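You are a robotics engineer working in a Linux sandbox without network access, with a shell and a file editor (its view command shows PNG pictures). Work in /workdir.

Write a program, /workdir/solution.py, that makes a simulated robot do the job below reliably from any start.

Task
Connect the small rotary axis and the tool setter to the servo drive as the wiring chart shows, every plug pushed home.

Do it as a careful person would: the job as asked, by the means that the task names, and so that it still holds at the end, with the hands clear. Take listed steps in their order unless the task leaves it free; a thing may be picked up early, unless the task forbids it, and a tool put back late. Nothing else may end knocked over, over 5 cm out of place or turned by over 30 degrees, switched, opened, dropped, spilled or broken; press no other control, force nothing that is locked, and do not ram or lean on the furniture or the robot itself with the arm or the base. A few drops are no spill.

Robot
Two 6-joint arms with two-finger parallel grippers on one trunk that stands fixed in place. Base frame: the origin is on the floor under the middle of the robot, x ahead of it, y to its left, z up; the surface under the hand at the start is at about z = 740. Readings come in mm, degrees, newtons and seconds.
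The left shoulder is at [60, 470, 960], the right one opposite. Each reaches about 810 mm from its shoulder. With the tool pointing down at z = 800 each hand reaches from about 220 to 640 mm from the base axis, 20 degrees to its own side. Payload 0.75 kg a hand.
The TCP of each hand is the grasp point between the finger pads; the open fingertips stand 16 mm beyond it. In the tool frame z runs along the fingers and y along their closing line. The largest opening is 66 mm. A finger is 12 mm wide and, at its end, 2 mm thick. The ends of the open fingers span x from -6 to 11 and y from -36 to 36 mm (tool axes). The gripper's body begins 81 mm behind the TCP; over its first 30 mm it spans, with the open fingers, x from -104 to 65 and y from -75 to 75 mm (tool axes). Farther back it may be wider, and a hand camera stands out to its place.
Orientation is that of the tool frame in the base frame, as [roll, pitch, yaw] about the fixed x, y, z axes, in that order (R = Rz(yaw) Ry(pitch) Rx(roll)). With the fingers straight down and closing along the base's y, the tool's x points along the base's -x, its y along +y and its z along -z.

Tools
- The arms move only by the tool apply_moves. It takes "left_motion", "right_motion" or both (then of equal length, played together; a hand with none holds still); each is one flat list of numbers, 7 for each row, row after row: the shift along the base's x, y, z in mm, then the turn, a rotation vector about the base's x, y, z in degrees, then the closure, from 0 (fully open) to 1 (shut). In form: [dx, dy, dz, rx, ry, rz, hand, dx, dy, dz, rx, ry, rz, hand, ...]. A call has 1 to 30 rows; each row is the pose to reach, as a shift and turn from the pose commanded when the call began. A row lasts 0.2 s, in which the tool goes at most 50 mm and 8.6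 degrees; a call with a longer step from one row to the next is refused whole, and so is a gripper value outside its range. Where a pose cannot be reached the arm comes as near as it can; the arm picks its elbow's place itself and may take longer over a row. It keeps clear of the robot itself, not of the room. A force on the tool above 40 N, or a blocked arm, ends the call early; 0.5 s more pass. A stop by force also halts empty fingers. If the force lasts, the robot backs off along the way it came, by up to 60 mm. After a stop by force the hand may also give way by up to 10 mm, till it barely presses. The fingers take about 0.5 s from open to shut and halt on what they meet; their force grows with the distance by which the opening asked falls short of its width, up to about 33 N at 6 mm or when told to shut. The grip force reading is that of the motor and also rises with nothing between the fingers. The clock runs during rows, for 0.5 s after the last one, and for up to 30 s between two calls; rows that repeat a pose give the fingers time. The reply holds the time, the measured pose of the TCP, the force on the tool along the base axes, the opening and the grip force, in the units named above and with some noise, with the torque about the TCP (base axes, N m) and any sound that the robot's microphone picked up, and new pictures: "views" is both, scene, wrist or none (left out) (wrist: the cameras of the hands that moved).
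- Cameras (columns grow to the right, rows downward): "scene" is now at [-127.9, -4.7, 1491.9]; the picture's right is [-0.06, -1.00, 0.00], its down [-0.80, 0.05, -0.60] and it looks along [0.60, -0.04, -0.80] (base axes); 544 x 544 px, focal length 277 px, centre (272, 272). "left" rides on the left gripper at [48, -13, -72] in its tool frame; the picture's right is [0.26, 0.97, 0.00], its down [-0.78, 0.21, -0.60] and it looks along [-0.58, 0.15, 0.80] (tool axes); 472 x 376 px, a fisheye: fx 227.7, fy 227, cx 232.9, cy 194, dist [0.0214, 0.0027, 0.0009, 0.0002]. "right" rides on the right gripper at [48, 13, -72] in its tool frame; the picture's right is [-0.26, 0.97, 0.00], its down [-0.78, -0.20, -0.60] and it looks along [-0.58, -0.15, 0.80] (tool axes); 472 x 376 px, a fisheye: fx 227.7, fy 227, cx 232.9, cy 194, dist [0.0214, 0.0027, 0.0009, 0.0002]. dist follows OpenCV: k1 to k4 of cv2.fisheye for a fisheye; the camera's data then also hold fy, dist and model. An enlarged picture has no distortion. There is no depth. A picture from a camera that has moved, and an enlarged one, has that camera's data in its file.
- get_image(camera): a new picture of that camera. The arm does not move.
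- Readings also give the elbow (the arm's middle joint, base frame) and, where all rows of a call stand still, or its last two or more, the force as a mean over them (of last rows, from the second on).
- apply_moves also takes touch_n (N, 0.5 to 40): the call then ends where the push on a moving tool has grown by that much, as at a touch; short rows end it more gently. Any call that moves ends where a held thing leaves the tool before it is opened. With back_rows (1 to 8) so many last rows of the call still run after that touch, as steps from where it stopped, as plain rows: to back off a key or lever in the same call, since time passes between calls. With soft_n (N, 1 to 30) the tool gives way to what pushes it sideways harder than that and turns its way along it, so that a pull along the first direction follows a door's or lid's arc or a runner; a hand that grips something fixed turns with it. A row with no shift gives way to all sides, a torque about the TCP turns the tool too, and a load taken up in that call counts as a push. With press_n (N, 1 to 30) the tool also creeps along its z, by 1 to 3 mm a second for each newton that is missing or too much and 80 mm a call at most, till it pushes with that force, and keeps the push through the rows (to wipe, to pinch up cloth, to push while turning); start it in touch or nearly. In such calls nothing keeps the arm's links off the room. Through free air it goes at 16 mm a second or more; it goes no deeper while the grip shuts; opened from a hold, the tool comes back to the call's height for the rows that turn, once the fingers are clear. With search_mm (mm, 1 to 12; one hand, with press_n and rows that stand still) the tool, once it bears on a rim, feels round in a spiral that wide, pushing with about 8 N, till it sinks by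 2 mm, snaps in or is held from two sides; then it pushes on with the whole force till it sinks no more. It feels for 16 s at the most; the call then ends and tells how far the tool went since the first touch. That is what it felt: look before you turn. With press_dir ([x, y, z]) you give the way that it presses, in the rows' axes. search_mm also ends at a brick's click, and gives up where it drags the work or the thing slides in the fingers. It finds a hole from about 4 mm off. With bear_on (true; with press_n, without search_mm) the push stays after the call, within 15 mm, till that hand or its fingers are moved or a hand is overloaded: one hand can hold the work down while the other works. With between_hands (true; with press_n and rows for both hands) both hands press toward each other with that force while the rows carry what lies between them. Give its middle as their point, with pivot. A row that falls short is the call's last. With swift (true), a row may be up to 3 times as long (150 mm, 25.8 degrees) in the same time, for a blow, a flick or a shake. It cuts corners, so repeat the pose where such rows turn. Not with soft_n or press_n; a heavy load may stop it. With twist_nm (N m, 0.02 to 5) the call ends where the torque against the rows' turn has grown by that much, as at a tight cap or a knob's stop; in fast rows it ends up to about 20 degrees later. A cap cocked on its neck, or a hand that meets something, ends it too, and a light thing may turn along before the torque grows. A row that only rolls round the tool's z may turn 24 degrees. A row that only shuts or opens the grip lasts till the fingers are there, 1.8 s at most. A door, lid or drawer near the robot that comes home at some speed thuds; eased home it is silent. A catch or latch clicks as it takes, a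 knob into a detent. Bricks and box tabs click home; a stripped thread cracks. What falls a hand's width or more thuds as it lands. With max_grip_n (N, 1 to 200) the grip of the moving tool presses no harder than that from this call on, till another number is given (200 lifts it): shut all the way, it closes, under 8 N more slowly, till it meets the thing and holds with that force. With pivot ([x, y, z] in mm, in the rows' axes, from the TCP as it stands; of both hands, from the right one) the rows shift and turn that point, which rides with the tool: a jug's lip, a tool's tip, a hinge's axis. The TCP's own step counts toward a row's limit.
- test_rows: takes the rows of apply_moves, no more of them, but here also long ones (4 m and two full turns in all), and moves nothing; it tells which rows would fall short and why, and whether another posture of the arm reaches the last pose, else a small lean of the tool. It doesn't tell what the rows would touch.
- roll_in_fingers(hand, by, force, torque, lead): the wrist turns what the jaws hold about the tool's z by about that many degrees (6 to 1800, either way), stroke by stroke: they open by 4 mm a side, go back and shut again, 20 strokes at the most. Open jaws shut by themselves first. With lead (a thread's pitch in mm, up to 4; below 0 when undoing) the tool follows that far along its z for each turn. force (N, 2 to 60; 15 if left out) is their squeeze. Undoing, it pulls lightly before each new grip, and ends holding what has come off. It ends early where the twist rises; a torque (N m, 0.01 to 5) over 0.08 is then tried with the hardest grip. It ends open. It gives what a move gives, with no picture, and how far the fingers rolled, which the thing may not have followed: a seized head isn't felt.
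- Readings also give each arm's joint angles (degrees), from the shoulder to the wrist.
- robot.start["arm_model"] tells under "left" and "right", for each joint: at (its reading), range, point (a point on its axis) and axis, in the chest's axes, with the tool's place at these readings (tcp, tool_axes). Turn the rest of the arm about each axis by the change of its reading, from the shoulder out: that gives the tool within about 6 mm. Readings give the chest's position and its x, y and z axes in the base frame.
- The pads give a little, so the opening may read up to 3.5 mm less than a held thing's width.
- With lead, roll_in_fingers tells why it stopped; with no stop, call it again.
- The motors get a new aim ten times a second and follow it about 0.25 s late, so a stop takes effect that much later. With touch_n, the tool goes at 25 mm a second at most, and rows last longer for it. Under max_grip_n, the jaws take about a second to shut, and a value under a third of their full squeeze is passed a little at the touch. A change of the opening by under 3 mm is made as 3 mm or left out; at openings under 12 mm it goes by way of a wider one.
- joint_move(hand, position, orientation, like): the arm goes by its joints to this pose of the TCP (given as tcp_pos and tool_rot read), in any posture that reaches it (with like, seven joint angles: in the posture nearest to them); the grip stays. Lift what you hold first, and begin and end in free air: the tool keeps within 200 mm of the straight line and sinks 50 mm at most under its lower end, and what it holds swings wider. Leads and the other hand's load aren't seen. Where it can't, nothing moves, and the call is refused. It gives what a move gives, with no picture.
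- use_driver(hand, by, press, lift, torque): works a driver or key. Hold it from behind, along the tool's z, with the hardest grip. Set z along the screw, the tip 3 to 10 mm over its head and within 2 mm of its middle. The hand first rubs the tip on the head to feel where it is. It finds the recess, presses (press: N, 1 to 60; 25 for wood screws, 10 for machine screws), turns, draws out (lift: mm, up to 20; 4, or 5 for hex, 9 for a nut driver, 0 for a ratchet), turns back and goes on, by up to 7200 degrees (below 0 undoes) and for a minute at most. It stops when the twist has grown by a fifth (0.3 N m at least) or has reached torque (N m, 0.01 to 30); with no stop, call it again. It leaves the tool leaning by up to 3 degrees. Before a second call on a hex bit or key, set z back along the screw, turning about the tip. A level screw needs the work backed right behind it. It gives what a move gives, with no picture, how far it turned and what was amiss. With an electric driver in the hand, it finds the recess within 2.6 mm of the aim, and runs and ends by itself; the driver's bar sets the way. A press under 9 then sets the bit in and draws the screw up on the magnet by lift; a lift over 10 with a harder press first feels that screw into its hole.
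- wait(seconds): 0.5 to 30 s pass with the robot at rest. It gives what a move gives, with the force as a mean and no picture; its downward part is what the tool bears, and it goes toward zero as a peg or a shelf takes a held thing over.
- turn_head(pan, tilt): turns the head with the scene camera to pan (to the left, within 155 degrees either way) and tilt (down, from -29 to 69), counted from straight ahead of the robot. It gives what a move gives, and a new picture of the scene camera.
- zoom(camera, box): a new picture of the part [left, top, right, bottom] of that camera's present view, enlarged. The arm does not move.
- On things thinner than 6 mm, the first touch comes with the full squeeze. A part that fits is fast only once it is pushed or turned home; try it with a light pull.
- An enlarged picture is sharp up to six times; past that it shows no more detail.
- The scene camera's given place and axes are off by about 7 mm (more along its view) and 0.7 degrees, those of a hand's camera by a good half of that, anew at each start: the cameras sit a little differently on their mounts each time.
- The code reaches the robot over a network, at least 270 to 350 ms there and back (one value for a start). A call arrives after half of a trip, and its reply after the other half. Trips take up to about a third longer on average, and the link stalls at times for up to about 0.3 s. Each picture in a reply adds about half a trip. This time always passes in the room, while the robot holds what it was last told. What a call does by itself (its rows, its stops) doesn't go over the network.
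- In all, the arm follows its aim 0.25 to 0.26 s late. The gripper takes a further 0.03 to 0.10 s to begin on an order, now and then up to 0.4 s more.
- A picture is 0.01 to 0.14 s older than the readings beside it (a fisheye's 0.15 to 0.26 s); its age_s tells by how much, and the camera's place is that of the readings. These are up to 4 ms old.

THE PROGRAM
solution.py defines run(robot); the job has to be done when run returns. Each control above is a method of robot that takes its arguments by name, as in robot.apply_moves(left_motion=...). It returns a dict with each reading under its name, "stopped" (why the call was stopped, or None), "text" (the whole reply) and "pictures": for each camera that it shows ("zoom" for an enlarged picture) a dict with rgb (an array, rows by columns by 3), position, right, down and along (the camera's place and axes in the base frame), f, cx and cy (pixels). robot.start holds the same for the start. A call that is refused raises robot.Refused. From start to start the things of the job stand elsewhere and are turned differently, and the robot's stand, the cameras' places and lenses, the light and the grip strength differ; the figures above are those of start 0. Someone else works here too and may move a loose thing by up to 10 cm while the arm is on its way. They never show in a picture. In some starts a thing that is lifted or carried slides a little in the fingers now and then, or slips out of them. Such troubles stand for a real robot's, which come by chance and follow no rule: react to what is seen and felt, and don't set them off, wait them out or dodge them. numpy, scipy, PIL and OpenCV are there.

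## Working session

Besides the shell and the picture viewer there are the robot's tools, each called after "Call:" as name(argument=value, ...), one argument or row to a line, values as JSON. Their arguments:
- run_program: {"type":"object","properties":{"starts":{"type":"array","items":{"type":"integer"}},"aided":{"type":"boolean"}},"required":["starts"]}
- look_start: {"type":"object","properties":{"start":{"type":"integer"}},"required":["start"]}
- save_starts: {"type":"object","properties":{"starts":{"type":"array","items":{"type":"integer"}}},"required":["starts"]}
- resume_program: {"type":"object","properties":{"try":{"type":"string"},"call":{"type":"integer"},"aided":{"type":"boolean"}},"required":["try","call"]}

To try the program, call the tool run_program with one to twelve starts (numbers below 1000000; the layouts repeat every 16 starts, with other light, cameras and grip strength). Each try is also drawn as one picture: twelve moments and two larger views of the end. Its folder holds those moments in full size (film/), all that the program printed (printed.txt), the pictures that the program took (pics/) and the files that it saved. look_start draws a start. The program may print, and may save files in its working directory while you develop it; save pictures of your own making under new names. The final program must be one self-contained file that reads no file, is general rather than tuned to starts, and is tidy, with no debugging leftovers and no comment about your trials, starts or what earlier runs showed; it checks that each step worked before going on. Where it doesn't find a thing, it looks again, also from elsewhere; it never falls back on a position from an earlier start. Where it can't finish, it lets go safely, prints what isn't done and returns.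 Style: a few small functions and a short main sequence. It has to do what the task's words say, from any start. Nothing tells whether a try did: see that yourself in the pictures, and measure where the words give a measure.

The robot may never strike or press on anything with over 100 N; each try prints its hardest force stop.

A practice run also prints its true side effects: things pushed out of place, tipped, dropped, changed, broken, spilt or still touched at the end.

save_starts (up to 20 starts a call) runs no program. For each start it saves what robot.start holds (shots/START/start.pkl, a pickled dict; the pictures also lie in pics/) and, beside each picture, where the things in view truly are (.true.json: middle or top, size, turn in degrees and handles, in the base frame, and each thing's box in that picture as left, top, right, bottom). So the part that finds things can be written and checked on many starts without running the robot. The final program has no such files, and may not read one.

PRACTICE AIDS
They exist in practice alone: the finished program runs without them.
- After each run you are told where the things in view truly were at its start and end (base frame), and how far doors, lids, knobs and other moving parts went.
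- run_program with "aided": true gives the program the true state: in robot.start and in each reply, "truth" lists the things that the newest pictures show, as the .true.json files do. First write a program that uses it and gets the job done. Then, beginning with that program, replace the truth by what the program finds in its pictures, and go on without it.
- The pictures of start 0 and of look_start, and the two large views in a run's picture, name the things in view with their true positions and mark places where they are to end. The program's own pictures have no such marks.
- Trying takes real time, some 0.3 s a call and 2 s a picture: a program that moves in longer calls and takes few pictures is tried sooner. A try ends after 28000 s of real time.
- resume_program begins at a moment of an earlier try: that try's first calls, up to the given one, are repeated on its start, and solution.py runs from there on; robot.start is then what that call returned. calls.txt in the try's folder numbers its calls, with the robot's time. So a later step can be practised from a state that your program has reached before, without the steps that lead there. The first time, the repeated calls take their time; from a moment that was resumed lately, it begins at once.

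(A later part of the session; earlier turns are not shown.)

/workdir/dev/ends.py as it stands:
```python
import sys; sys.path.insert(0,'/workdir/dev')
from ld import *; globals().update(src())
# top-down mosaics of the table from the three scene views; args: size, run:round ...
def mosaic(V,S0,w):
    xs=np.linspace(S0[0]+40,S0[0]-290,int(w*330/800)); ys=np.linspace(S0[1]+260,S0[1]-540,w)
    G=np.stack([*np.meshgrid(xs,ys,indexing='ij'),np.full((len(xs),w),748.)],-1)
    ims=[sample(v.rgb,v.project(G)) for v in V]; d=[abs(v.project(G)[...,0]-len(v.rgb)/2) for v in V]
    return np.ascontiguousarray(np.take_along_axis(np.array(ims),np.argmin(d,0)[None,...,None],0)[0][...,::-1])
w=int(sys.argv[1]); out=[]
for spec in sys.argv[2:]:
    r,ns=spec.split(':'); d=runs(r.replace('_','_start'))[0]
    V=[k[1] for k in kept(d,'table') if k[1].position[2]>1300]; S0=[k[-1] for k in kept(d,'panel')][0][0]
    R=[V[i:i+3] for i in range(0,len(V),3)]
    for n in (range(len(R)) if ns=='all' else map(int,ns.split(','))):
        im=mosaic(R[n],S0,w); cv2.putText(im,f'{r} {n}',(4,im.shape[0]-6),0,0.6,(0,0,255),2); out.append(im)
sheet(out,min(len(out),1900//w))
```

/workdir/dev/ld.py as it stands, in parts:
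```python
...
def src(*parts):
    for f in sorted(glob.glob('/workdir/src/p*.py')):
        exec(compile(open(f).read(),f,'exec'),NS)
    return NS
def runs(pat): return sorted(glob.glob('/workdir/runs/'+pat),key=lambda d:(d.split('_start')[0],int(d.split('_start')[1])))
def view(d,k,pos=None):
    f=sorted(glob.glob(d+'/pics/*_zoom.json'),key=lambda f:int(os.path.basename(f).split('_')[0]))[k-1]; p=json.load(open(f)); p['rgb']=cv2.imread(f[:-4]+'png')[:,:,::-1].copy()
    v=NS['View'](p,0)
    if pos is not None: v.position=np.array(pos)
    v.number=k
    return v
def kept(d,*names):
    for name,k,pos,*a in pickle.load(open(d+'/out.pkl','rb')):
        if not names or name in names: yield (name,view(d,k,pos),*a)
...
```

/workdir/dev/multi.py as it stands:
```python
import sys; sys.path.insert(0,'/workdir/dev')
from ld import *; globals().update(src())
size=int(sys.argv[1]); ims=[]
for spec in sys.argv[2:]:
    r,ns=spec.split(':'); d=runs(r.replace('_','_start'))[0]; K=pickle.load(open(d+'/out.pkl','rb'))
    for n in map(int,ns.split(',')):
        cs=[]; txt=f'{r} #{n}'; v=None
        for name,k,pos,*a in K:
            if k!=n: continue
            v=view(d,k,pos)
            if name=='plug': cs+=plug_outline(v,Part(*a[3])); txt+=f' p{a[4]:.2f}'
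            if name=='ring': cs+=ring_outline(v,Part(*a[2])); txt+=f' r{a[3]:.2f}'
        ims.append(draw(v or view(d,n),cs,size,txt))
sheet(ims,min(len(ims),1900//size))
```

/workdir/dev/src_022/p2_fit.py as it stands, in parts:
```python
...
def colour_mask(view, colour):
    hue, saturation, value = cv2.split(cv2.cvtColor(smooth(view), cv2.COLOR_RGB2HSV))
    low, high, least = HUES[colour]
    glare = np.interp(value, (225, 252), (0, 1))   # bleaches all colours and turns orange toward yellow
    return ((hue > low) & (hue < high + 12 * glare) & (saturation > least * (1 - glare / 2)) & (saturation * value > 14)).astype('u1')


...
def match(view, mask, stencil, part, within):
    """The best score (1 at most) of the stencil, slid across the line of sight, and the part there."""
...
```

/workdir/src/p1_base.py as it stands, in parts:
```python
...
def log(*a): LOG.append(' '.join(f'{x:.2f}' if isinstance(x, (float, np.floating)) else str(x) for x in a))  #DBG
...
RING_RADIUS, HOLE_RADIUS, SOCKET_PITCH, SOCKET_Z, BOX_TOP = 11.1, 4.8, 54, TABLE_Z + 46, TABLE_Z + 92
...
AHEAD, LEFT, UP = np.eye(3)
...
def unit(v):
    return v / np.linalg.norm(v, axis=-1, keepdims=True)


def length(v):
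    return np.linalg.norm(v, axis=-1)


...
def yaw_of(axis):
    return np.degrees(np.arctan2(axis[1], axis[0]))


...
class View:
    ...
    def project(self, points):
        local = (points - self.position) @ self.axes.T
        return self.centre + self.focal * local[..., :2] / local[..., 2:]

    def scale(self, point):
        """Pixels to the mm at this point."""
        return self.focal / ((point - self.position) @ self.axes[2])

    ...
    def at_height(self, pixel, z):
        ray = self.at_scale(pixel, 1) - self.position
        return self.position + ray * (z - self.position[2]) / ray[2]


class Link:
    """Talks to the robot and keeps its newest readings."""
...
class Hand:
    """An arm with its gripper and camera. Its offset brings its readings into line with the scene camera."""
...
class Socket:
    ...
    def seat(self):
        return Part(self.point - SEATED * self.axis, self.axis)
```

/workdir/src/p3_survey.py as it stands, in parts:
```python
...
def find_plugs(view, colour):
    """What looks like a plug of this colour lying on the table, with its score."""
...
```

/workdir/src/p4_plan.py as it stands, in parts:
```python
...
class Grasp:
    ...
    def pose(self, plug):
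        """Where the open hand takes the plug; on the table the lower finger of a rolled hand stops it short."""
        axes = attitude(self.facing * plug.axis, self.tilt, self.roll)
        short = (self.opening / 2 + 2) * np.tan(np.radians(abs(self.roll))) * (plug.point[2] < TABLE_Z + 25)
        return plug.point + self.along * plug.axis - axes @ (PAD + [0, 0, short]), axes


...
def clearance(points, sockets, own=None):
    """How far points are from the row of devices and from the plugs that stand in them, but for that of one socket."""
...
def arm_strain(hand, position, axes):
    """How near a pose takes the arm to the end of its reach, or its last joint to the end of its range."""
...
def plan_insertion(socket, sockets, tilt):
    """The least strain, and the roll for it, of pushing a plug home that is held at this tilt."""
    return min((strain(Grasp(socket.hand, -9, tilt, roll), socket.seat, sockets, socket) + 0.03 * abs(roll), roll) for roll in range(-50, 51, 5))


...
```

```bash
cd /workdir; cat runs/02[56]_start*/log.txt | grep '^PUSH' | awk '{print $5, $7, $0}' | sed 's/PUSH//' | awk '{$4="";print}' | sort -k1,1 -k2,2n | cut -c1-130 | awk 'NR<8 || NR%5==0'; sed -n '224,275p' runs/026_start39/log.txt | grep -v fit_plug | cut -c1-260 | head -40
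```

```text
False 0 blue  clicked False steps 0 travel 4.75 most 11.20 pin [ -1.3 -10.4 1.4] lever 31.32
False 31 orange  clicked False steps 31 travel 17.00 most 31.60 pin [9. 0.2 1.6] lever 30.46
False 31 orange  clicked False steps 31 travel 19.00 most 30.00 pin [ 9.2 1. -0.2] lever 32.51
False 31 yellow  clicked False steps 31 travel 18.59 most 29.50 pin [10.9 3.3 -1.1] lever 33.67
True 0 blue  clicked True steps 0 travel 13.62 most 2.00 pin [8.1 4.6 1.7] lever 32.05
True 0 blue  clicked True steps 0 travel 14.10 most 0.30 pin [ 8. -1.3 1.1] lever 30.53
True 0 blue  clicked True steps 0 travel 14.11 most 1.10 pin [7.8 1.1 1. ] lever 28.46
True 0 blue  clicked True steps 0 travel 14.80 most 2.60 pin [8.8 2.3 1.9] lever 27.13
True 0 blue  clicked True steps 0 travel 15.09 most 1.70 pin [9.3 0.4 1.2] lever 29.18
True 0 blue  clicked True steps 0 travel 16.01 most 3.80 pin [ 9.3 -0.7 1.3] lever 29.46
True 0 blue  clicked True steps 0 travel 17.70 most 1.80 pin [10.7 0.4 -0. ] lever 26.51
True 0 green  clicked True steps 0 travel 14.70 most 0 pin [9.5 1. 0.2] lever 28.82
True 0 green  clicked True steps 0 travel 15.59 most 3.70 pin [9.8 1.7 0.6] lever 32.35
True 0 green  clicked True steps 0 travel 15.91 most 3.20 pin [ 9.8 -0.4 0.6] lever 27.18
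True 0 green  clicked True steps 0 travel 16.39 most 0.70 pin [10.3 -0.3 0.5] lever 28.56
True 0 green  clicked True steps 0 travel 17.00 most 0.70 pin [10.9 0.9 0.3] lever 34.43
True 0 green  clicked True steps 0 travel 18.71 most 3.20 pin [12.6 -2.4 -0.2] lever 32.16
True 0 orange  clicked True steps 0 travel 14.80 most 0 pin [8.9 0.6 1.2] lever 33.08
True 0 orange  clicked True steps 0 travel 15.28 most 2.60 pin [8.7 0.9 0.9] lever 30.69
True 0 orange  clicked True steps 0 travel 15.70 most 3.00 pin [ 9.2 -0.1 0.1] lever 33.04
True 0 orange  clicked True steps 0 travel 16.70 most 1.20 pin [9.1 0.8 0.4] lever 31.00
True 0 yellow  clicked True steps 0 travel 14.20 most 0.60 pin [8.1 0.3 0. ] lever 33.71
True 0 yellow  clicked True steps 0 travel 14.89 most 3.20 pin [8.9 0.2 0.6] lever 31.61
True 0 yellow  clicked True steps 0 travel 17.40 most 2.00 pin [10.2 1.4 0.1] lever 22.68
True 4 orange  clicked True steps 4 travel 16.90 most 17.50 pin [10.7 0.1 -0.2] lever 31.92
True 8 blue  clicked True steps 8 travel 15.90 most 13.00 pin [ 9.3 -0.1 -0.2] lever 30.68
True 9 orange  clicked True steps 9 travel 14.60 most 17.50 pin [ 8.7 -1.1 1.4] lever 31.02
True 13 orange  clicked True steps 13 travel 13.70 most 19.00 pin [8.3 2. 1.6] lever 38.09
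  push 6 pin [0.8 1.  0.6] e [-2.6 -1.5] lever 34.83
    l t: 221.5 by [ 3.8  0.2 -0.8] [0. 0. 0.] p [482.1 -69.3 799.2] F [-14.3   4.9  -4.8] gap 15.40 33.00
  push 7 pin [1.6 0.9 0.4] e [-3.2 -3.1] lever 34.90
    l t: 223.3 by [ 3.8 -0.4 -2.1] [0. 0. 0.] p [483.2 -70.4 798.6] F [-22.1  13.2   1.9] gap 15.40 32.70
  push 8 pin [ 2.7  0.6 -0.1] e [-2.3 -2.7] lever 34.84
    l t: 225.1 by [ 3.8  0.4 -1.7] [0. 0. 0.] p [487.7 -71.3 796.8] F [-16.    4.9  -1.5] gap 15.40 32.40
  push 9 pin [ 7.6  1.  -0. ] e [-1.1 -1. ] lever 34.69
    l t: 226.9 by [ 3.8  1.4 -0.4] [0. 0. 0.] p [489.4 -71.5 796.8] F [-20.8   8.5   0.1] gap 15.40 33.00
  push 10 pin [ 8.4  0.9 -0. ] e [-1.  -0.8] lever 33.74
    l t: 228.9 by [ 3.8  1.4 -0.2] [0. 0. 0.] p [490.2 -72.6 795.4] F [-24.    8.   -0.8] gap 15.40 32.50
  push 11 pin [8.8 0.8 0. ] e [0.2 0.5] lever 33.13
    l t: 230.7 by [3.9 2.5 0.8] [0. 0. 0.] p [490.2 -72.6 795.5] F [-23.    7.2  -1.3] gap 15.40 33.20
  push 12 pin [ 8.8  0.8 -0.1] e [0.2 0.5] lever 33.10
    l t: 232.5 by [3.9 2.5 0.9] [0. 0. 0.] p [490.4 -72.7 795.4] F [-26.    9.5   0.6] gap 15.40 32.80
  push 13 pin [8.9 0.9 0. ] e [0.2 0.5] lever 33.10
    l t: 234.4 by [1.6 1.1 0.6] [0. 0. 0.] p [490.5 -72.7 795.4] F [-24.4   7.   -0.2] gap 15.40 32.90
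  push 14 pin [8.8 1.  0. ] e [0.2 0.6] lever 32.92
    l t: 236.4 by [3.9 2.5 0.9] [0. 0. 0.] p [490.7 -72.7 795.4] F [-25.4   9.3  -1.3] gap 15.40 32.80
  push 15 pin [ 8.8  0.7 -0.1] e [0.2 0.5] lever 32.71
    l t: 238.4 by [2.6 1.7 0.7] [0. 0. 0.] p [491.  -72.8 795.6] F [-27.7  10.3  -0.5] gap 15.40 33.10
  push 16 pin [ 9.1  0.8 -0.1] e [0.3 0.6] lever 32.77
    l t: 240.2 by [-1.  -0.4  0.3] [0. 0. 0.] p [491.1 -72.8 795.5] F [-25.5   6.9  -1. ] gap 15.40 33.30
  push 17 pin [ 9.1  0.8 -0.1] e [0.3 0.6] lever 32.73
    l t: 242.1 by [2.4 1.6 0.7] [0. 0. 0.] p [491.1 -72.8 795.6] F [-26.7   7.6  -2.2] gap 15.40 32.80
  push 18 pin [8.8 1.  0. ] e [0.2 0.6] lever 32.45
    l t: 244.1 by [0.5 0.5 0.5] [0. 0. 0.] p [491.2 -72.8 795.6] F [-26.4   6.8  -1.7] gap 15.40 33.40
  push 19 pin [ 8.9  1.  -0. ] e [0.2 0.6] lever 32.40
    l t: 246.0 by [1.  0.8 0.6] [0. 0. 0.] p [491.2 -72.8 795.6] F [-26.3   6.5  -1.2] gap 15.40 33.40
  push 20 pin [8.9 0.9 0.1] e [0.2 0.6] lever 32.48
    l t: 247.9 by [1.1 0.8 0.6] [0. 0. 0.] p [491.2 -72.8 795.6] F [-27.1   8.7  -3.1] gap 15.40 33.00
  push 21 pin [ 9.   0.9 -0. ] e [0.2 0.5] lever 32.56
    l t: 249.8 by [-0.1  0.1  0.4] [0. 0. 0.] p [491.3 -72.7 795.6] F [-28.1   7.   -1.9] gap 15.40 32.60
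  push 22 pin [ 9.   0.9 -0.1] e [0.1 0.5] lever 32.46
    l t: 251.6 by [-1.7 -0.9  0.2] [0. 0. 0.] p [491.4 -72.8 795.5] F [-23.4   5.2  -1.4] gap 15.40 32.80
```

```bash
cd /workdir; ls shots | head -3; python3 -c "
import json,glob
f=sorted(glob.glob('shots/0/pics/*scene.true.json'))[0]; d=json.load(open(f)); print(json.dumps(d)[:1500])"; grep -n 't=21[0-9]\|t=26[0-9]\| 21[0-9]\.[0-9]' runs/026_start39/calls.txt | head -20 | cut -c1-200; head -5 runs/026_start39/calls.txt | cut -c1-200; sed -n '205,224p' runs/026_start39/log.txt | grep -v fit_plug | cut -c1-260; grep -h INSPECT runs/02[56]*/log.txt | awk '{print $5}' | sort -n | uniq -c
```

```text
0
1
10
{"time_s": 0.0, "things": [{"name": "orange lead", "centre": [417.0, -2.0, 744.0], "corners": [[367.0, 206.0, 748.0], [473.0, -206.0, 748.0], [473.0, -206.0, 748.0], [367.0, 206.0, 748.0]], "top_z": 748.0, "box": [197, 259, 319, 293]}, {"name": "orange plug", "centre": [360.0, 233.0, 748.0], "size": [17.0, 17.0, 57.0], "yaw": 15.0, "tilt": 90, "foot_top_z": [738.0, 759.0], "box": [178, 291, 198, 299]}, {"name": "orange plug", "centre": [477.0, -235.0, 748.0], "size": [17.0, 17.0, 57.0], "yaw": 8.0, "tilt": 90, "foot_top_z": [738.0, 759.0], "box": [319, 255, 335, 262]}, {"name": "green lead", "centre": [337.0, -83.0, 743.0], "corners": [[325.0, 130.0, 748.0], [350.0, -297.0, 748.0], [350.0, -297.0, 748.0], [325.0, 130.0, 748.0]], "top_z": 748.0, "box": [221, 287, 353, 303]}, {"name": "green plug", "centre": [323.0, 159.0, 748.0], "size": [17.0, 17.0, 57.0], "yaw": 3.0, "tilt": 90, "foot_top_z": [738.0, 759.0], "box": [201, 300, 221, 307]}, {"name": "green plug", "centre": [352.0, -325.0, 748.0], "size": [17.0, 17.0, 57.0], "yaw": 3.0, "tilt": 90, "foot_top_z": [738.0, 759.0], "box": [353, 284, 371, 290]}, {"name":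 "blue lead", "centre": [453.0, -103.0, 743.0], "corners": [[446.0, -314.0, 748.0], [446.0, -314.0, 748.0], [462.0, 108.0, 748.0], [462.0, 108.0, 748.0]], "top_z": 748.0, "box": [229, 262, 351, 273]}, {"name": "blue plug", "centre": [460.0, 137.0, 748.0], "size": [17.0, 17.0, 57.0], "yaw": 3.0, "tilt": 90, "foot_top_z": [738.0, 759.0], "box": [211, 265, 229, 271]}, {"
138:138 210.5 s apply_moves
139:139 210.8 s zoom
140:140 212.2 s apply_moves
141:141 212.6 s zoom
142:142 214.0 s apply_moves
143:143 214.4 s zoom
144:144 215.8 s apply_moves
145:145 216.2 s zoom
146:146 217.6 s apply_moves
147:147 218.0 s zoom
148:148 219.5 s apply_moves
149:149 219.9 s zoom
1 3.1 s apply_moves
2 5.3 s apply_moves
3 6.8 s turn_head
4 7.4 s zoom
5 8.0 s zoom
    l t: 208.6 by [0. 0. 0.] [0. 0. 0.] p [481.1 -76.3 791.5] F [-3.1  2.9  3.4] gap 15.10 32.70 the left tool went since the first touch: [5.3, -1.0, -1.8] stopped in row 1 (left hand): it sank and bears again, or is held from two sides; the comm
  push 0 pin [1.6 0.6 0.7] e [3.8 4.9] lever 34.07
    l t: 210.5 by [4.  5.3 4.3] [0. 0. 0.] p [481.1 -75.6 791.7] F [ 2.2 -6.1 -1.8] gap 15.10 33.20
  push 1 pin [1.7 0.9 0.9] e [3.4 4.9] lever 34.21
    l t: 212.2 by [4.  5.  4.3] [0. 0. 0.] p [480.7 -74.2 791.9] F [  4.  -11.   -1.4] gap 15.40 32.60
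  push 2 pin [1.1 1.4 0.9] e [2.1 4.2] lever 34.19
    l t: 214.0 by [4.  3.9 3.9] [0. 0. 0.] p [480.5 -72.5 793.6] F [  2.2 -10.3  -1.1] gap 15.40 33.40
  push 3 pin [1.1 1.4 0.8] e [0.4 2.8] lever 34.52
    l t: 215.8 by [3.9 2.6 2.7] [0. 0. 0.] p [480.5 -71.2 794.9] F [  0.3 -10.   -1.6] gap 15.40 33.00
  push 4 pin [0.8 1.  0.7] e [-0.9  1.3] lever 34.56
    l t: 217.6 by [3.9 1.5 1.5] [0. 0. 0.] p [480.4 -70.4 795.7] F [-1.9 -8.5 -1.5] gap 15.40 33.00
  push 5 pin [0.6 1.  0.7] e [-1.6  0.4] lever 34.67
    l t: 219.5 by [3.8 0.9 0.8] [0. 0. 0.] p [481.  -69.6 797.9] F [-7.8 -2.  -3. ] gap 15.40 33.20
      2 10.25
      4 10.50
     18 10.75
     22 11.00
     23 11.25
     11 11.50
      8 11.75
      4 12.00
      8 12.25
      4 12.50
      4 12.75
      1 13.00
      3 13.25
      1 13.75
```

```bash
cd /workdir; for d in runs/02[56]_start*; do grep -h '^  held\|^PUSH' $d/log.txt | awk -v d=$(basename $d) '/held/{h=$0} /PUSH/{split(h,a," "); if (a[7]>=25||a[7]<=-25||$7>0) print d, $2,$3,$5,"steps",$7,"tilt",a[3],"along",a[2],"roll",a[7]}'; done; cat dev/t21.py | head -30
```

```text
025_start17 blue left True steps 4 tilt 21.30 along -9.65 roll 0
025_start19 blue left True steps 0 tilt 20.42 along -5.52 roll -25
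025_start19 orange left True steps 0 tilt 20.05 along -9.82 roll -25
025_start24 blue left True steps 7 tilt 19.82 along -10.17 roll -10
026_start32 yellow left False steps 31 tilt 22.17 along -13.08 roll -10
026_start32 orange right True steps 13 tilt 13.37 along -15.65 roll 0
026_start32 orange left True steps 3 tilt 19.32 along -8.96 roll -40
026_start32 green right True steps 8 tilt 20.50 along -12.21 roll 0
026_start32 green left True steps 0 tilt 21.32 along -8.81 roll -25
026_start34 blue right True steps 8 tilt 13.72 along -9.22 roll 0
026_start36 blue right True steps 0 tilt 19.91 along -9.22 roll 30
026_start36 orange left True steps 9 tilt 20.59 along -9.36 roll -25
026_start37 orange left False steps 31 tilt 19.93 along -10.53 roll -40
026_start37 blue left True steps 9 tilt 27.25 along -13.87 roll -15
026_start38 orange right True steps 9 tilt 19.05 along -9.75 roll 0
026_start38 orange left True steps 9 tilt 20.53 along -7.90 roll -30
026_start39 orange left False steps 31 tilt 19.23 along -13.59 roll -40
026_start39 blue left False steps 0 tilt 19.99 along -10.06 roll -35
026_start39 blue left True steps 0 tilt 19.18 along -9.67 roll -35
026_start41 yellow left True steps 6 tilt 20.79 along -6.16 roll 0
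026_start41 orange right True steps 9 tilt 19.71 along -15.13 roll 0
026_start43 blue right True steps 4 tilt 19.99 along -14.58 roll 30
026_start43 green right True steps 7 tilt 20.57 along -11.21 roll 0
026_start43 orange left True steps 0 tilt 20.22 along -6.98 roll -25
026_start44 blue right True steps 5 tilt 20.20 along -9.54 roll 15
026_start45 orange left True steps 11 tilt 19.73 along -8.11 roll -15
026_start45 blue right True steps 9 tilt 20.23 along -10.00 roll 0
026_start46 orange left True steps 10 tilt 19.87 along -6.57 roll -40
026_start46 blue left True steps 0 tilt 19.39 along -5.24 roll -35
026_start46 green left True steps 0 tilt 20.08 along -10.69 roll -25
026_start47 blue right True steps 0 tilt 20.21 along -10.66 roll 30
026_start47 orange left True steps 4 tilt 20.23 along -10.17 roll -25
import sys,time; sys.path.insert(0,'/workdir/dev')
from ld import *; globals().update(src())
from types import SimpleNamespace as SN
start=pickle.load(open('shots/0/start.pkl','rb'))
for d in runs('011*'):
    link=Link(SN(start=start)); hands=[Hand(link,n) for n in ('left','right')]
    rows=[k[-1] for k in kept(d,'panel')]; cols=iter('yellow green blue orange blue orange green'.split())
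    S=[Socket(p,unit(np.cross(row[0]-row[-1],UP)),h,next(cols)) for h,row in zip(hands,rows) for p in row]
    a=[plan_insertion(s,S,20) for s in S]
    for s in S: s.filled=True
    b=[plan_insertion(s,S,20) for s in S]
    print(d[-2:],S[0].point[:2],*[f'{x[0]:.1f}/{x[1]}>{y[0]:.1f}/{y[1]}' for x,y in zip(a,b)],sep='  ')
```

```bash
cd /workdir; cat > dev/t22.py <<'E'
import sys,time; sys.path.insert(0,'/workdir/dev')
from ld import *; globals().update(src())
from types import SimpleNamespace as SN
start=pickle.load(open('shots/0/start.pkl','rb'))
def world(d):
    link=Link(SN(start=start)); hands=[Hand(link,n) for n in ('left','right')]
    rows=[k[-1] for k in kept(d,'panel')]; cols=iter('yellow green blue orange blue orange green'.split())
    offs=[l for l in open(d+'/log.txt') if l.startswith('offset')]
    for h,l in zip(hands,offs): h.offset=np.array(l.split('[')[1].split(']')[0].split(),float)
    return hands,[Socket(p,unit(np.cross(row[0]-row[-1],UP)),h,next(cols)) for h,row in zip(hands,rows) for p in row]
if __name__=='__main__':
  for d in runs('02[56]*'):
    hands,S=world(d); s=S[3]
    print(d[-2:],s.point[:2],hands[0].offset,end='  ')
    for tilt in (13,20,28,35):
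        c,roll=plan_insertion(s,S,tilt); g=Grasp(s.hand,-9,tilt,roll); p,a=g.pose(s.seat)
        print(f't{tilt}: {c:.1f} r{roll} arm {arm_strain(s.hand,p,a):.1f} reach {length(p-s.hand.offset-200*a[:,2]-s.hand.shoulder):.0f}',end=' | ')
    print()
E
python3 dev/t22.py; grep -n 'PUSH yellow' -B100 runs/026_start32/log.txt | grep -v fit_plug | grep 'push\|since\|tip-ring' | cut -c1-200 | head -22
```

```text
17 [467.7  25.9] [ 9.2 -0.1 -2.1]  t13: 0.9 r-5 arm 0.7 reach 543 | t20: 0.5 r-15 arm 0.0 reach 501 | t28: 0.3 r-10 arm 0.0 reach 500 | t35: 0.2 r-5 arm 0.1 reach 503 | 
19 [570.8  34.3] [14.9 14.8 -4.9]  t13: 5.8 r-20 arm 4.2 reach 576 | t20: 1.5 r-35 arm 0.5 reach 529 | t28: 1.3 r-30 arm 0.4 reach 522 | t35: 1.1 r-30 arm 0.2 reach 511 | 
24 [505.2  38.1] [ 1.9 19.4 -1.8]  t13: 2.3 r-10 arm 1.7 reach 564 | t20: 0.9 r-30 arm 0.0 reach 500 | t28: 0.7 r-20 arm 0.1 reach 508 | t35: 0.6 r-20 arm 0.0 reach 499 | 
26 [486.8  76.9] [-14.2  11.4  -3.8]  t13: 0.8 r-5 arm 0.7 reach 542 | t20: 0.4 r-15 arm 0.0 reach 500 | t28: 0.3 r-5 arm 0.1 reach 508 | t35: 0.1 r0 arm 0.1 reach 508 | 
32 [509.2 -79.4] [ 2.2  3.2 -9.4]  t13: 13.0 r-40 arm 2.9 reach 570 | t20: 2.1 r-40 arm 0.9 reach 557 | t28: 2.0 r-40 arm 0.8 reach 546 | t35: 1.9 r-40 arm 0.7 reach 540 | 
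34 [465.7  35.8] [14.9 13.8 -2.2]  t13: 0.8 r-5 arm 0.7 reach 541 | t20: 0.4 r-15 arm 0.0 reach 499 | t28: 0.3 r-10 arm 0.0 reach 498 | t35: 0.2 r-5 arm 0.0 reach 501 | 
36 [558.5  71.5] [  6.7 -11.4   1.6]  t13: 1.4 r-10 arm 0.9 reach 554 | t20: 0.8 r-25 arm 0.1 reach 505 | t28: 0.6 r-15 arm 0.1 reach 506 | t35: 0.4 r-10 arm 0.1 reach 503 | 
37 [507.  -28.6] [  1.1 -17.7   1.1]  t13: 2.7 r-20 arm 1.2 reach 561 | t20: 1.3 r-40 arm 0.1 reach 503 | t28: 1.1 r-35 arm 0.0 reach 500 | t35: 0.9 r-30 arm 0.0 reach 502 | 
38 [524.3  21.8] [16.2  2.2 -6.2]  t13: 2.4 r-20 arm 0.7 reach 541 | t20: 0.9 r-30 arm 0.0 reach 503 | t28: 0.8 r-25 arm 0.0 reach 499 | t35: 0.6 r-20 arm 0.0 reach 500 | 
39 [512.5 -86.6] [ 7.  -8.7 -2.8]  t13: 12.0 r-40 arm 2.0 reach 565 | t20: 2.1 r-40 arm 0.9 reach 552 | t28: 1.9 r-40 arm 0.7 reach 542 | t35: 1.8 r-40 arm 0.6 reach 536 | 
41 [526.7  41.9] [21.   0.9  4.5]  t13: 1.3 r-10 arm 0.8 reach 548 | t20: 0.7 r-20 arm 0.1 reach 508 | t28: 0.5 r-15 arm 0.1 reach 504 | t35: 0.4 r-10 arm 0.1 reach 504 | 
43 [561.   83.2] [ 2.1 -0.4  0.4]  t13: 1.5 r-10 arm 1.0 reach 559 | t20: 0.9 r-25 arm 0.2 reach 510 | t28: 0.6 r-20 arm 0.0 reach 501 | t35: 0.4 r-10 arm 0.1 reach 508 | 
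44 [495.7  68.5] [ -8.2 -20.9   3.2]  t13: 0.6 r-5 arm 0.4 reach 526 | t20: 0.3 r-5 arm 0.1 reach 508 | t28: 0.0 r0 arm 0.0 reach 502 | t35: 0.0 r0 arm 0.0 reach 488 | 
45 [440.1  22.5] [-14.9  -3.9  -1.2]  t13: 0.8 r-5 arm 0.7 reach 540 | t20: 0.4 r-15 arm 0.0 reach 498 | t28: 0.3 r-10 arm 0.0 reach 498 | t35: 0.2 r-5 arm 0.0 reach 500 | 
46 [512.3 -58.7] [ 5.2 20.3 -5.7]  t13: 12.4 r-40 arm 2.4 reach 567 | t20: 2.1 r-40 arm 0.9 reach 554 | t28: 1.9 r-40 arm 0.7 reach 543 | t35: 1.8 r-40 arm 0.6 reach 538 | 
47 [555.1  85. ] [ 5.5 11.4  0.3]  t13: 1.5 r-10 arm 1.0 reach 558 | t20: 0.9 r-25 arm 0.1 reach 509 | t28: 0.6 r-20 arm 0.0 reach 501 | t35: 0.4 r-10 arm 0.1 reach 508 | 
75-  tip-ring [-11.7  -0.8   0.8] angle [-0.   0.3]
78-    l t: 81.5 by [0. 0. 0.] [0. 0. 0.] p [474.5  86.9 790.6] F [-2.2  1.6  3. ] gap 15.30 32.90 the left tool went since the first touch: [5.9, 0.4, -0.6] stopped in row 1 (left hand): it sank and 
80-  push 0 pin [ 4.9  1.9 -0.3] e [0.8 2. ] lever 34.86
83-  push 1 pin [ 5.   2.1 -0.2] e [0.8 2. ] lever 35.02
86-  push 2 pin [ 4.8  1.8 -0.2] e [0.5 1.9] lever 34.87
89-  push 3 pin [ 4.5  2.2 -0.2] e [0.3 1.7] lever 34.42
92-  push 4 pin [ 4.5  2.4 -0.2] e [0.  1.6] lever 34.47
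95-  push 5 pin [ 4.5  2.5 -0.1] e [-0.2  1.3] lever 34.50
98-  push 6 pin [ 4.5  2.5 -0.5] e [-0.3  1.1] lever 34.50
101-  push 7 pin [ 4.6  2.6 -0.4] e [-0.6  0.4] lever 34.73
104-  push 8 pin [ 4.7  2.8 -0.5] e [-0.8 -0. ] lever 34.85
107-  push 9 pin [ 4.5  2.8 -0.5] e [-0.9 -0.5] lever 34.45
110-  push 10 pin [ 5.1  2.8 -0.6] e [-0.9 -1.4] lever 34.98
113-  push 11 pin [ 5.3  3.  -0.9] e [-0.9 -2.1] lever 34.61
116-  push 12 pin [ 5.6  3.  -1. ] e [-0.9 -2.2] lever 34.79
119-  push 13 pin [ 6.7  3.1 -0.8] e [-0.8 -2.4] lever 34.82
122-  push 14 pin [10.1  3.2 -1. ] e [-0.9 -2.3] lever 35.66
125-  push 15 pin [10.3  3.2 -0.9] e [-0.6 -2. ] lever 34.36
128-  push 16 pin [10.5  3.2 -1. ] e [-0.4 -1.5] lever 34.18
131-  push 17 pin [10.8  3.2 -1.1] e [-0.3 -0.5] lever 34.09
134-  push 18 pin [10.9  3.3 -0.9] e [-0.  -0.1] lever 33.77
137-  push 19 pin [10.9  3.2 -1.1] e [ 0.  -0.1] lever 33.84
```

```bash
cd /workdir; sed -n '60,79p;118,126p;172,186p' runs/026_start32/log.txt | cut -c1-190; python3 dev/multi.py 470 026_32:24,26,39,56
```

```text
    l t: 68.1 by [ 8.   5.2 -8.4] [-0.  -1.5 -4.6] p [438.6  84.9 799.5] F [ 0.5 -0.7  1.4] gap 15.50 32.70
  fit_plug #21 yellow [452.3  82.6 786.4] -5.05 1.67 score 0.88 share 0.72
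  fit_ring #21 [505.6  80.2 782.1] [-5.3  1.3] score 0.80 share 0.87
  tip-ring [-31.2  -2.2   5.6] angle [0.2 0.4]
    l t: 70.1 by [ 3.3  2.5 -5.4] [ 0.   0.4 -0.2] p [440.5  89.  792.3] F [-0.9  1.8  1.6] gap 15.50 33.00
  fit_plug #22 yellow [453.9  86.5 779.9] -5.53 1.07 score 0.87 share 0.72
  fit_ring #22 [504.7  80.2 782.2] [-5.1  2.2] score 0.78 share 0.82
  tip-ring [-29.2   1.7  -0.8] angle [-0.5 -1.2]
    l t: 72.1 by [ 8.9 -1.9  0.1] [-0.1 -1.2  0.5] p [446.   89.7 787.6] F [-3.4  3.4  1. ] gap 15.50 33.20
  fit_plug #23 yellow [460.   86.9 775.4] -5.17 1.68 score 0.86 share 0.69
  fit_ring #23 [504.7  80.2 781.8] [-5.1  2.2] score 0.66 share 0.80
  tip-ring [-23.3   2.8  -4.9] angle [-0.1 -0.5]
    l t: 74.3 by [11.1 -2.8  4.5] [-0.1 -0.5  0.1] p [457.5  86.3 793. ] F [-2.2  2.7  0.1] gap 15.50 33.20
  fit_plug #24 yellow [471.2  83.6 780.9] -5.11 2.48 score 0.87 share 0.68
  fit_ring #24 [504.8  81.5 781.6] [-5.1  2.2] score 0.57 share 0.57
  tip-ring [-11.7  -0.8   0.8] angle [-0.   0.3]
    l t: 76.2 by [ 6.7  0.8 -0.8] [0. 0. 0.] p [463.6  86.2 791.5] F [-3.7  2.8  1.9] gap 15.50 33.00
  final miss [0.6 0.9 0.7]
    l t: 81.5 by [0. 0. 0.] [0. 0. 0.] p [474.5  86.9 790.6] F [-2.2  1.6  3. ] gap 15.30 32.90 the left tool went since the first touch: [5.9, 0.4, -0.6] stopped in row 1 (left hand): it sa
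  fit_plug #25 yellow [487.9  84.7 779.2] -3.67 5.57 score 0.87 share 0.72
  fit_plug #38 yellow [489.7  87.  781.4] -6.37 -1.67 score 0.86 share 0.69
  push 13 pin [ 6.7  3.1 -0.8] e [-0.8 -2.4] lever 34.82
    l t: 105.9 by [ 2.3  0.7 -1.3] [0. 0. 0.] p [479.7  89.8 794.1] F [-23.2   5.9   0.6] gap 15.30 33.10
  fit_plug #39 yellow [493.1  87.1 781.1] -6.47 -1.41 score 0.86 share 0.66
  push 14 pin [10.1  3.2 -1. ] e [-0.9 -2.3] lever 35.66
    l t: 107.7 by [ 2.3  0.7 -1.2] [0. 0. 0.] p [481.2  89.6 793.6] F [-26.6   7.8   2.5] gap 15.30 33.20
  fit_plug #40 yellow [493.3  87.  781.1] -6.06 -1.09 score 0.88 share 0.66
  push 15 pin [10.3  3.2 -0.9] e [-0.6 -2. ] lever 34.36
    l t: 109.5 by [ 0.3 -0.3 -1.5] [0. 0. 0.] p [481.5  89.5 793.2] F [-27.2   5.8   2.3] gap 15.30 32.80
  fit_plug #56 yellow [493.9  86.6 779.3] -4.85 2.96 score 0.88 share 0.72
  push 31 pin [10.9  3.3 -1.1] e [0.1 0.4] lever 33.67
    l t: 137.3 by [0.8 0.6 0.5] [0. 0. 0.] p [482.2  88.8 791.5] F [-28.1   7.2   6.5] gap 15.30 32.80
PUSH yellow left clicked False steps 31 travel 18.59 most 29.50 pin [10.9  3.3 -1.1] lever 33.67
    l t: 138.5 by [-25.5 -15.7  -6.3] [0. 0. 0.] p [481.2  87.  790.4] F [-11.3   4.5  10.3] gap 15.30 32.80
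    l t: 139.9 by [-25.    0.1  -0. ] [0. 0. 0.] p [461.5  90.9 782.5] F [ 2.5 -3.5 -2. ] gap 15.30 32.90 heard: pop
    l t: 142.4 by [-50.    0.2  50. ] [0. 0. 0.] p [412.3  90.3 834.1] F [ 2.5 -4.8 -1.3] gap 15.30 32.50
  fit_plug #57 yellow [424.5  88.4 822.7] -4.49 5.98 score 0.88 share 0.71
  held -11.71 16.82 depth 11.88 roll -15 gap 15.30 32.50
    l t: 144.3 by [-15.3  -4.7   4.4] [-5.6  6.1  3.5] p [395.5  84.7 838.2] F [ 3.  -3.2 -1. ] gap 15.30 32.60
    l t: 145.5 by [ 19.5   0.9 -25.7] [-0.5  0.3 -0.3] p [411.6  85.9 828.1] F [-3.2  2.8  0.4] gap 15.30 33.10
    l t: 146.8 by [ 17.4  -0.4 -26.6] [1.3 0.4 0.2] p [428.5  87.3 801.4] F [-2.9  3.7  1.3] gap 15.30 32.90
  fit_plug #58 yellow [440.   84.8 788.3] -0.42 0.06 score 0.89 share 0.75
  fit_ring #58 [506.3  81.5 781.8] [-4.9  2.5] score 0.82 share 0.82
  tip-ring [-44.1  -0.5   8.5] angle [ 4.5 -2.4]
```

View /workdir/dev/a.png

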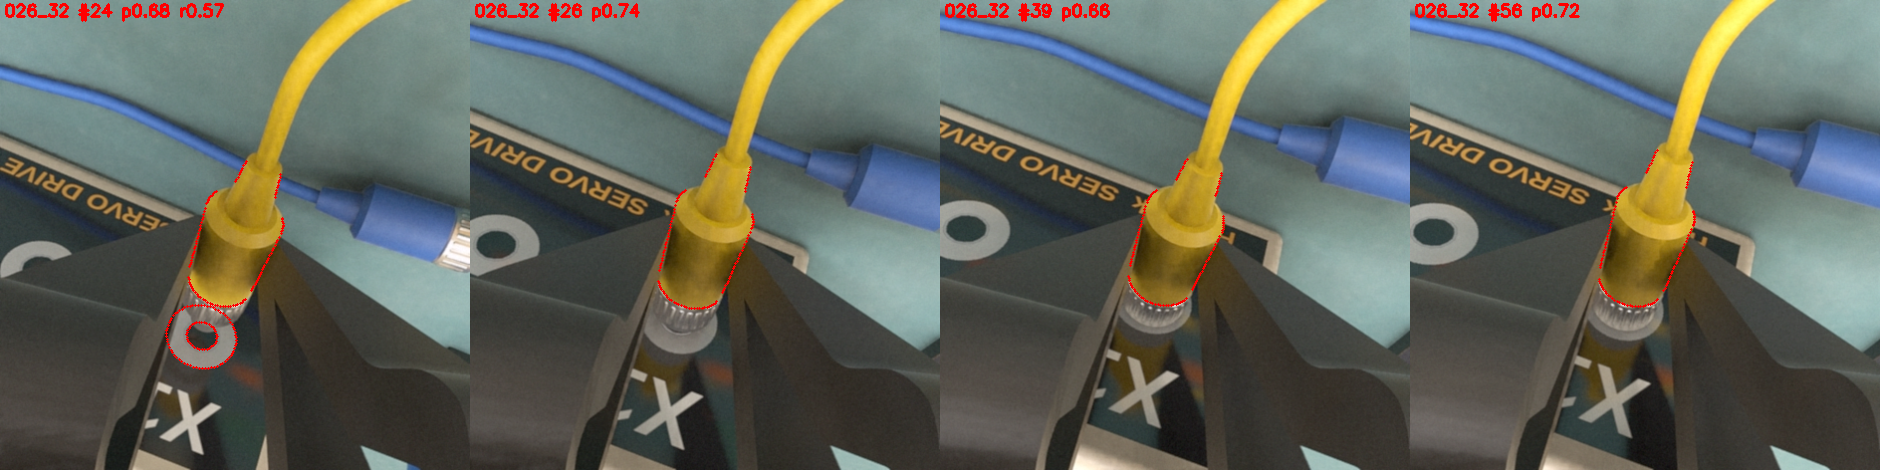

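```bash
cd /workdir; grep -c pop runs/02[56]*/log.txt | grep -v ':0'; cat > dev/t23.py <<'E'
import sys; sys.path.insert(0,'/workdir/dev')
from ld import *
out=[]
for d in runs('02[56]*'):
    n=-1; 
    for l in open(d+'/log.txt'):
        if l.startswith('  sockets'):
            n+=1
            if float(l.split('[')[1].split()[0])>60: out.append((int(d.split('start')[1])%16,f"{os.path.basename(d).replace('start','')}:{n}")); break
print(*[s for _,s in sorted(out)])
E
python3 dev/ends.py 630 $(python3 dev/t23.py)
```

```text
runs/026_start32/log.txt:1
runs/026_start37/log.txt:1
```

View /workdir/dev/a.png

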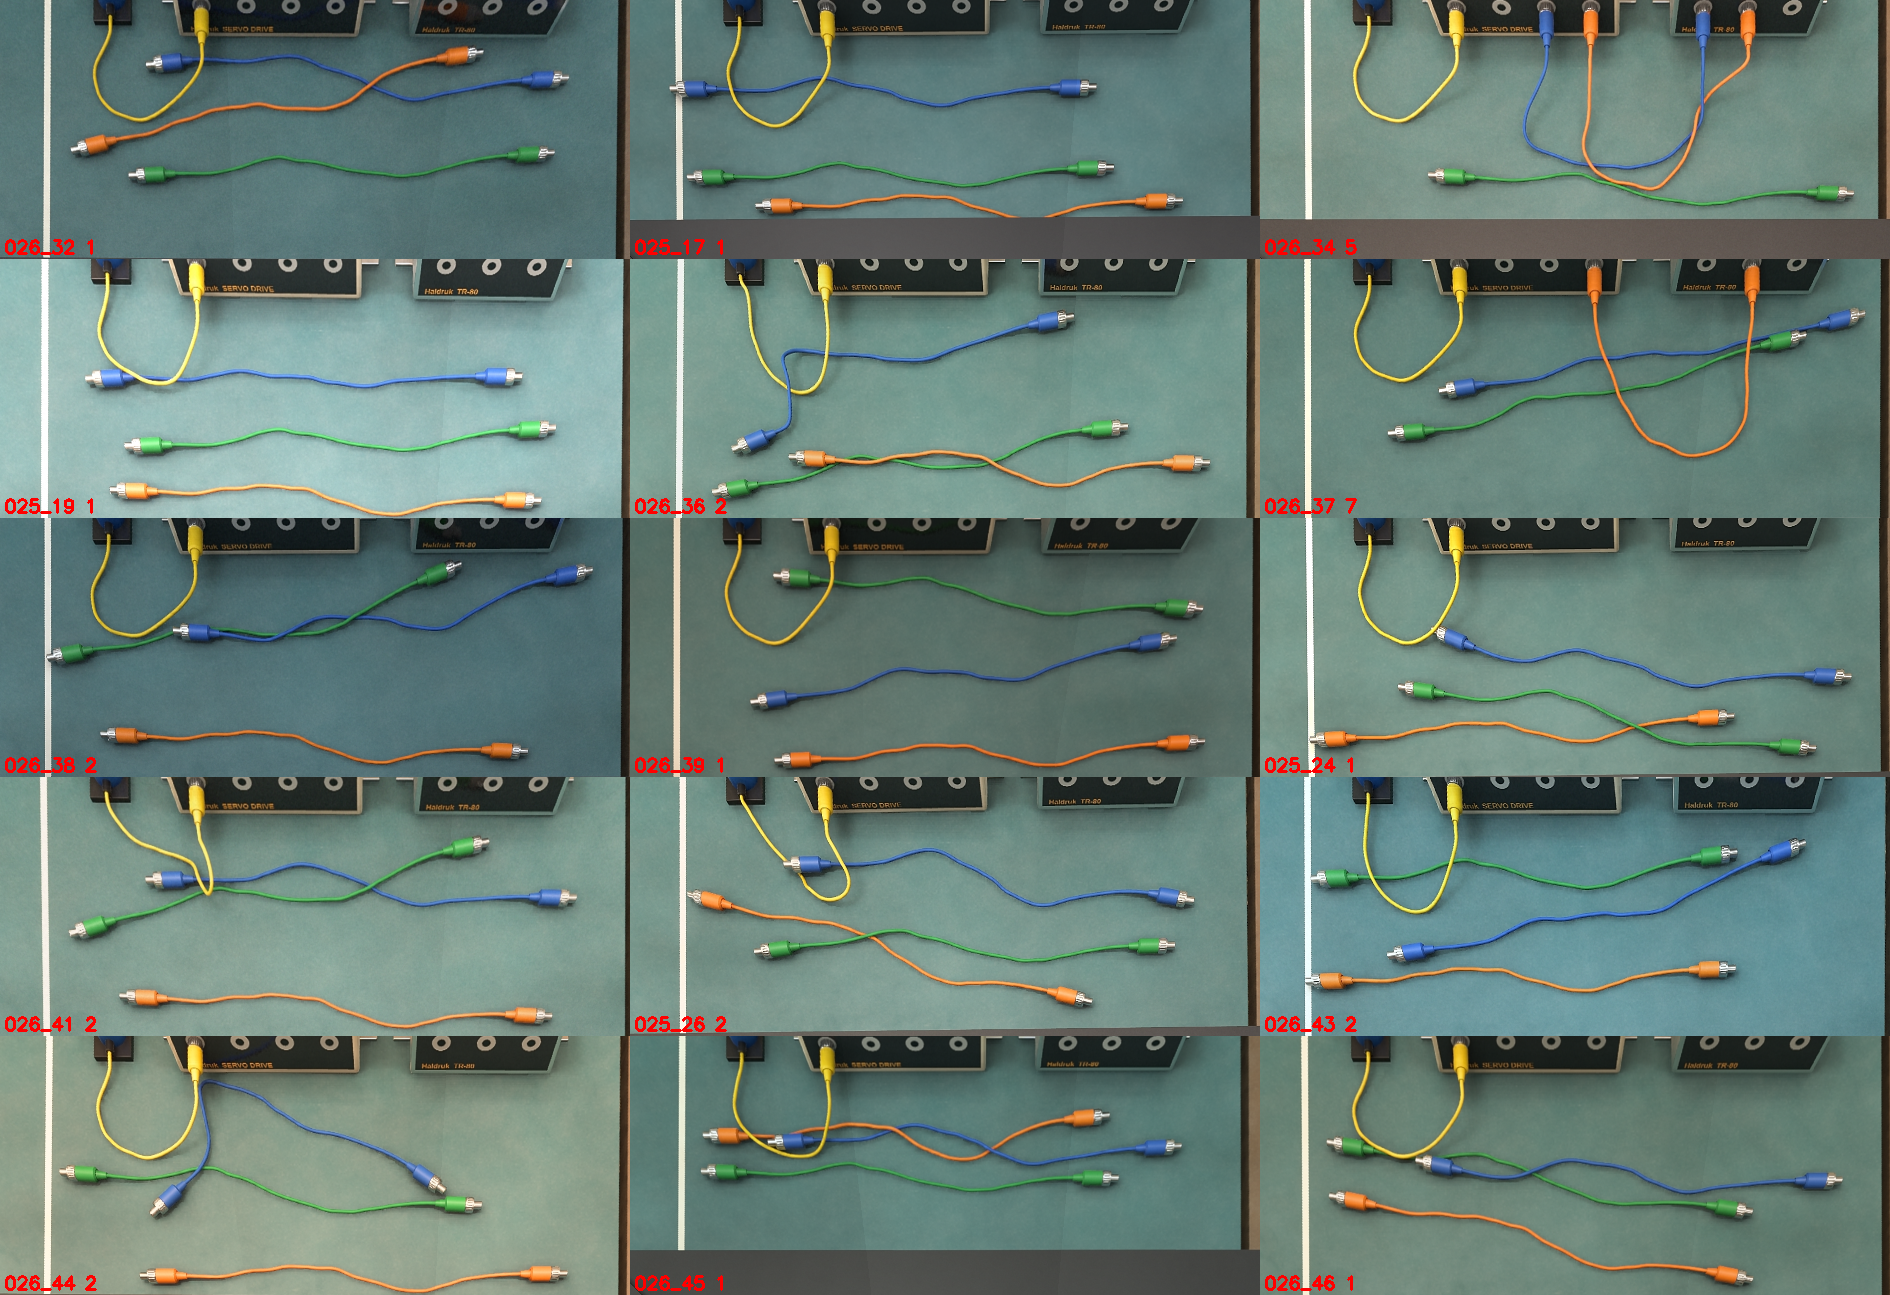

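```bash
cd /workdir; cat > dev/t24.py <<'E'
import sys; sys.path.insert(0,'/workdir/dev')
from t22 import *
d=runs('026_start47')[0]; hands,S=world(d)
V=[k[1] for k in kept(d,'table')][:3]
for v in V:
    for sc,p in find_plugs(v,'yellow'): print(round(sc,2),p.point,yaw_of(p.axis),clearance(p.point,S))
for d in runs('02[56]*'):
    hands,S=world(d); V=[k[1] for k in kept(d,'table') if k[1].position[2]>1300][-3:]; o=[]
    for s in S:
        v=min(V, key=lambda view: length(view.project(s.point) - len(view.rgb) / 2))
        sc,p=match(v,colour_mask(v,s.colour),plug_stencil,s.seat,7)
        o.append((s.seat.point-v.at_height(v.project(p.point),SOCKET_Z))@s.axis if sc>.6 else np.nan)
    print(d[-2:],np.array(o))
E
python3 dev/t24.py
```

```text
-0.22 [221.9 -49.2 748.3] -84.00000000000003 333.5763537114392
0.11 [220.1 338.8 748.3] -96.0 334.3303940275384
-0.05 [218.6 429.1 748.3] 96.00000000000001 335.5875498278024
-0.03 [220.3 418.1 748.3] 84.0 333.9396970143941
-0.04 [218.6 370.4 748.3] -96.0 335.7154700525402
0.06 [570.1 370.8 748.3] 18.0 -15.768477671050896
17 [-0.9 -0.  -0.9 -1.7  1.7  0.   0. ]
19 [-0.9  1.8  0.  -0.9 -0.  -0.9 -0. ]
24 [-0.9 -0.9 -0.9 -0.9 -0.9 -0.9  1.8]
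26 [-1.7 -1.7 -0.9 -1.7 -0.9 -0.  -0.9]
32 [-0.9  0.   nan  0.9  nan -0.9 -0.9]
34 [-0.9 -0.9  0.  -0.9  1.7 -1.7  0.9]
36 [-0.9 -0.9 -0.  -0.9  1.8 -1.8  0. ]
37 [-0.9  0.  -0.   0.  -0.9 -0.9 -0.9]
38 [-0.9 -0.9 -0.9 -0.9  0.  -0.  -0. ]
39 [-8.9  nan  0.9  1.8 -0.9  0.  -0.9]
41 [ 1.8  0.9  0.9 -0.9 -0.  -0.   0.9]
43 [ 0.9  0.9 -0.9 -0.   0.   0.   1.8]
44 [-0.9 -0.9 -0.9 -1.8  0.  -1.8  0.9]
45 [ 0.8 -0.8  nan -1.7 -0.8 -0.  -0.8]
46 [-0.  -0.   0.9  0.9 -0.9 -0.  -0.9]
47 [ nan -0.  -0.  -0.   0.9 -0.9  0.9]
```

```bash
cd /workdir; cat > dev/t25.py <<'E'
import sys; sys.path.insert(0,'/workdir/dev')
from t22 import *
d=runs('026_start47')[0]; hands,S=world(d)
v=[k[1] for k in kept(d,'table')][1]
c=v.project(np.array([545,90,748.])).astype(int); print(c,v.rgb.shape,v.scale(np.array([545,90,748.])))
sl=np.s_[max(c[1]-70,0):c[1]+50,c[0]-90:c[0]+90]
m=colour_mask(v,'yellow'); t=cv2.distanceTransform(cv2.morphologyEx(m, cv2.MORPH_CLOSE, np.ones((5, 5), 'u1')), cv2.DIST_L2, 5); print(t[sl].max())
cv2.imwrite('dev/a.png',cv2.resize(np.hstack([v.rgb[sl][...,::-1],np.dstack([m[sl]*255]*3)]),None,fx=4,fy=4))
E
python3 dev/t25.py
```

```text
[267 145] (544, 544, 3) 1.1447508559870228
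16.787598
```

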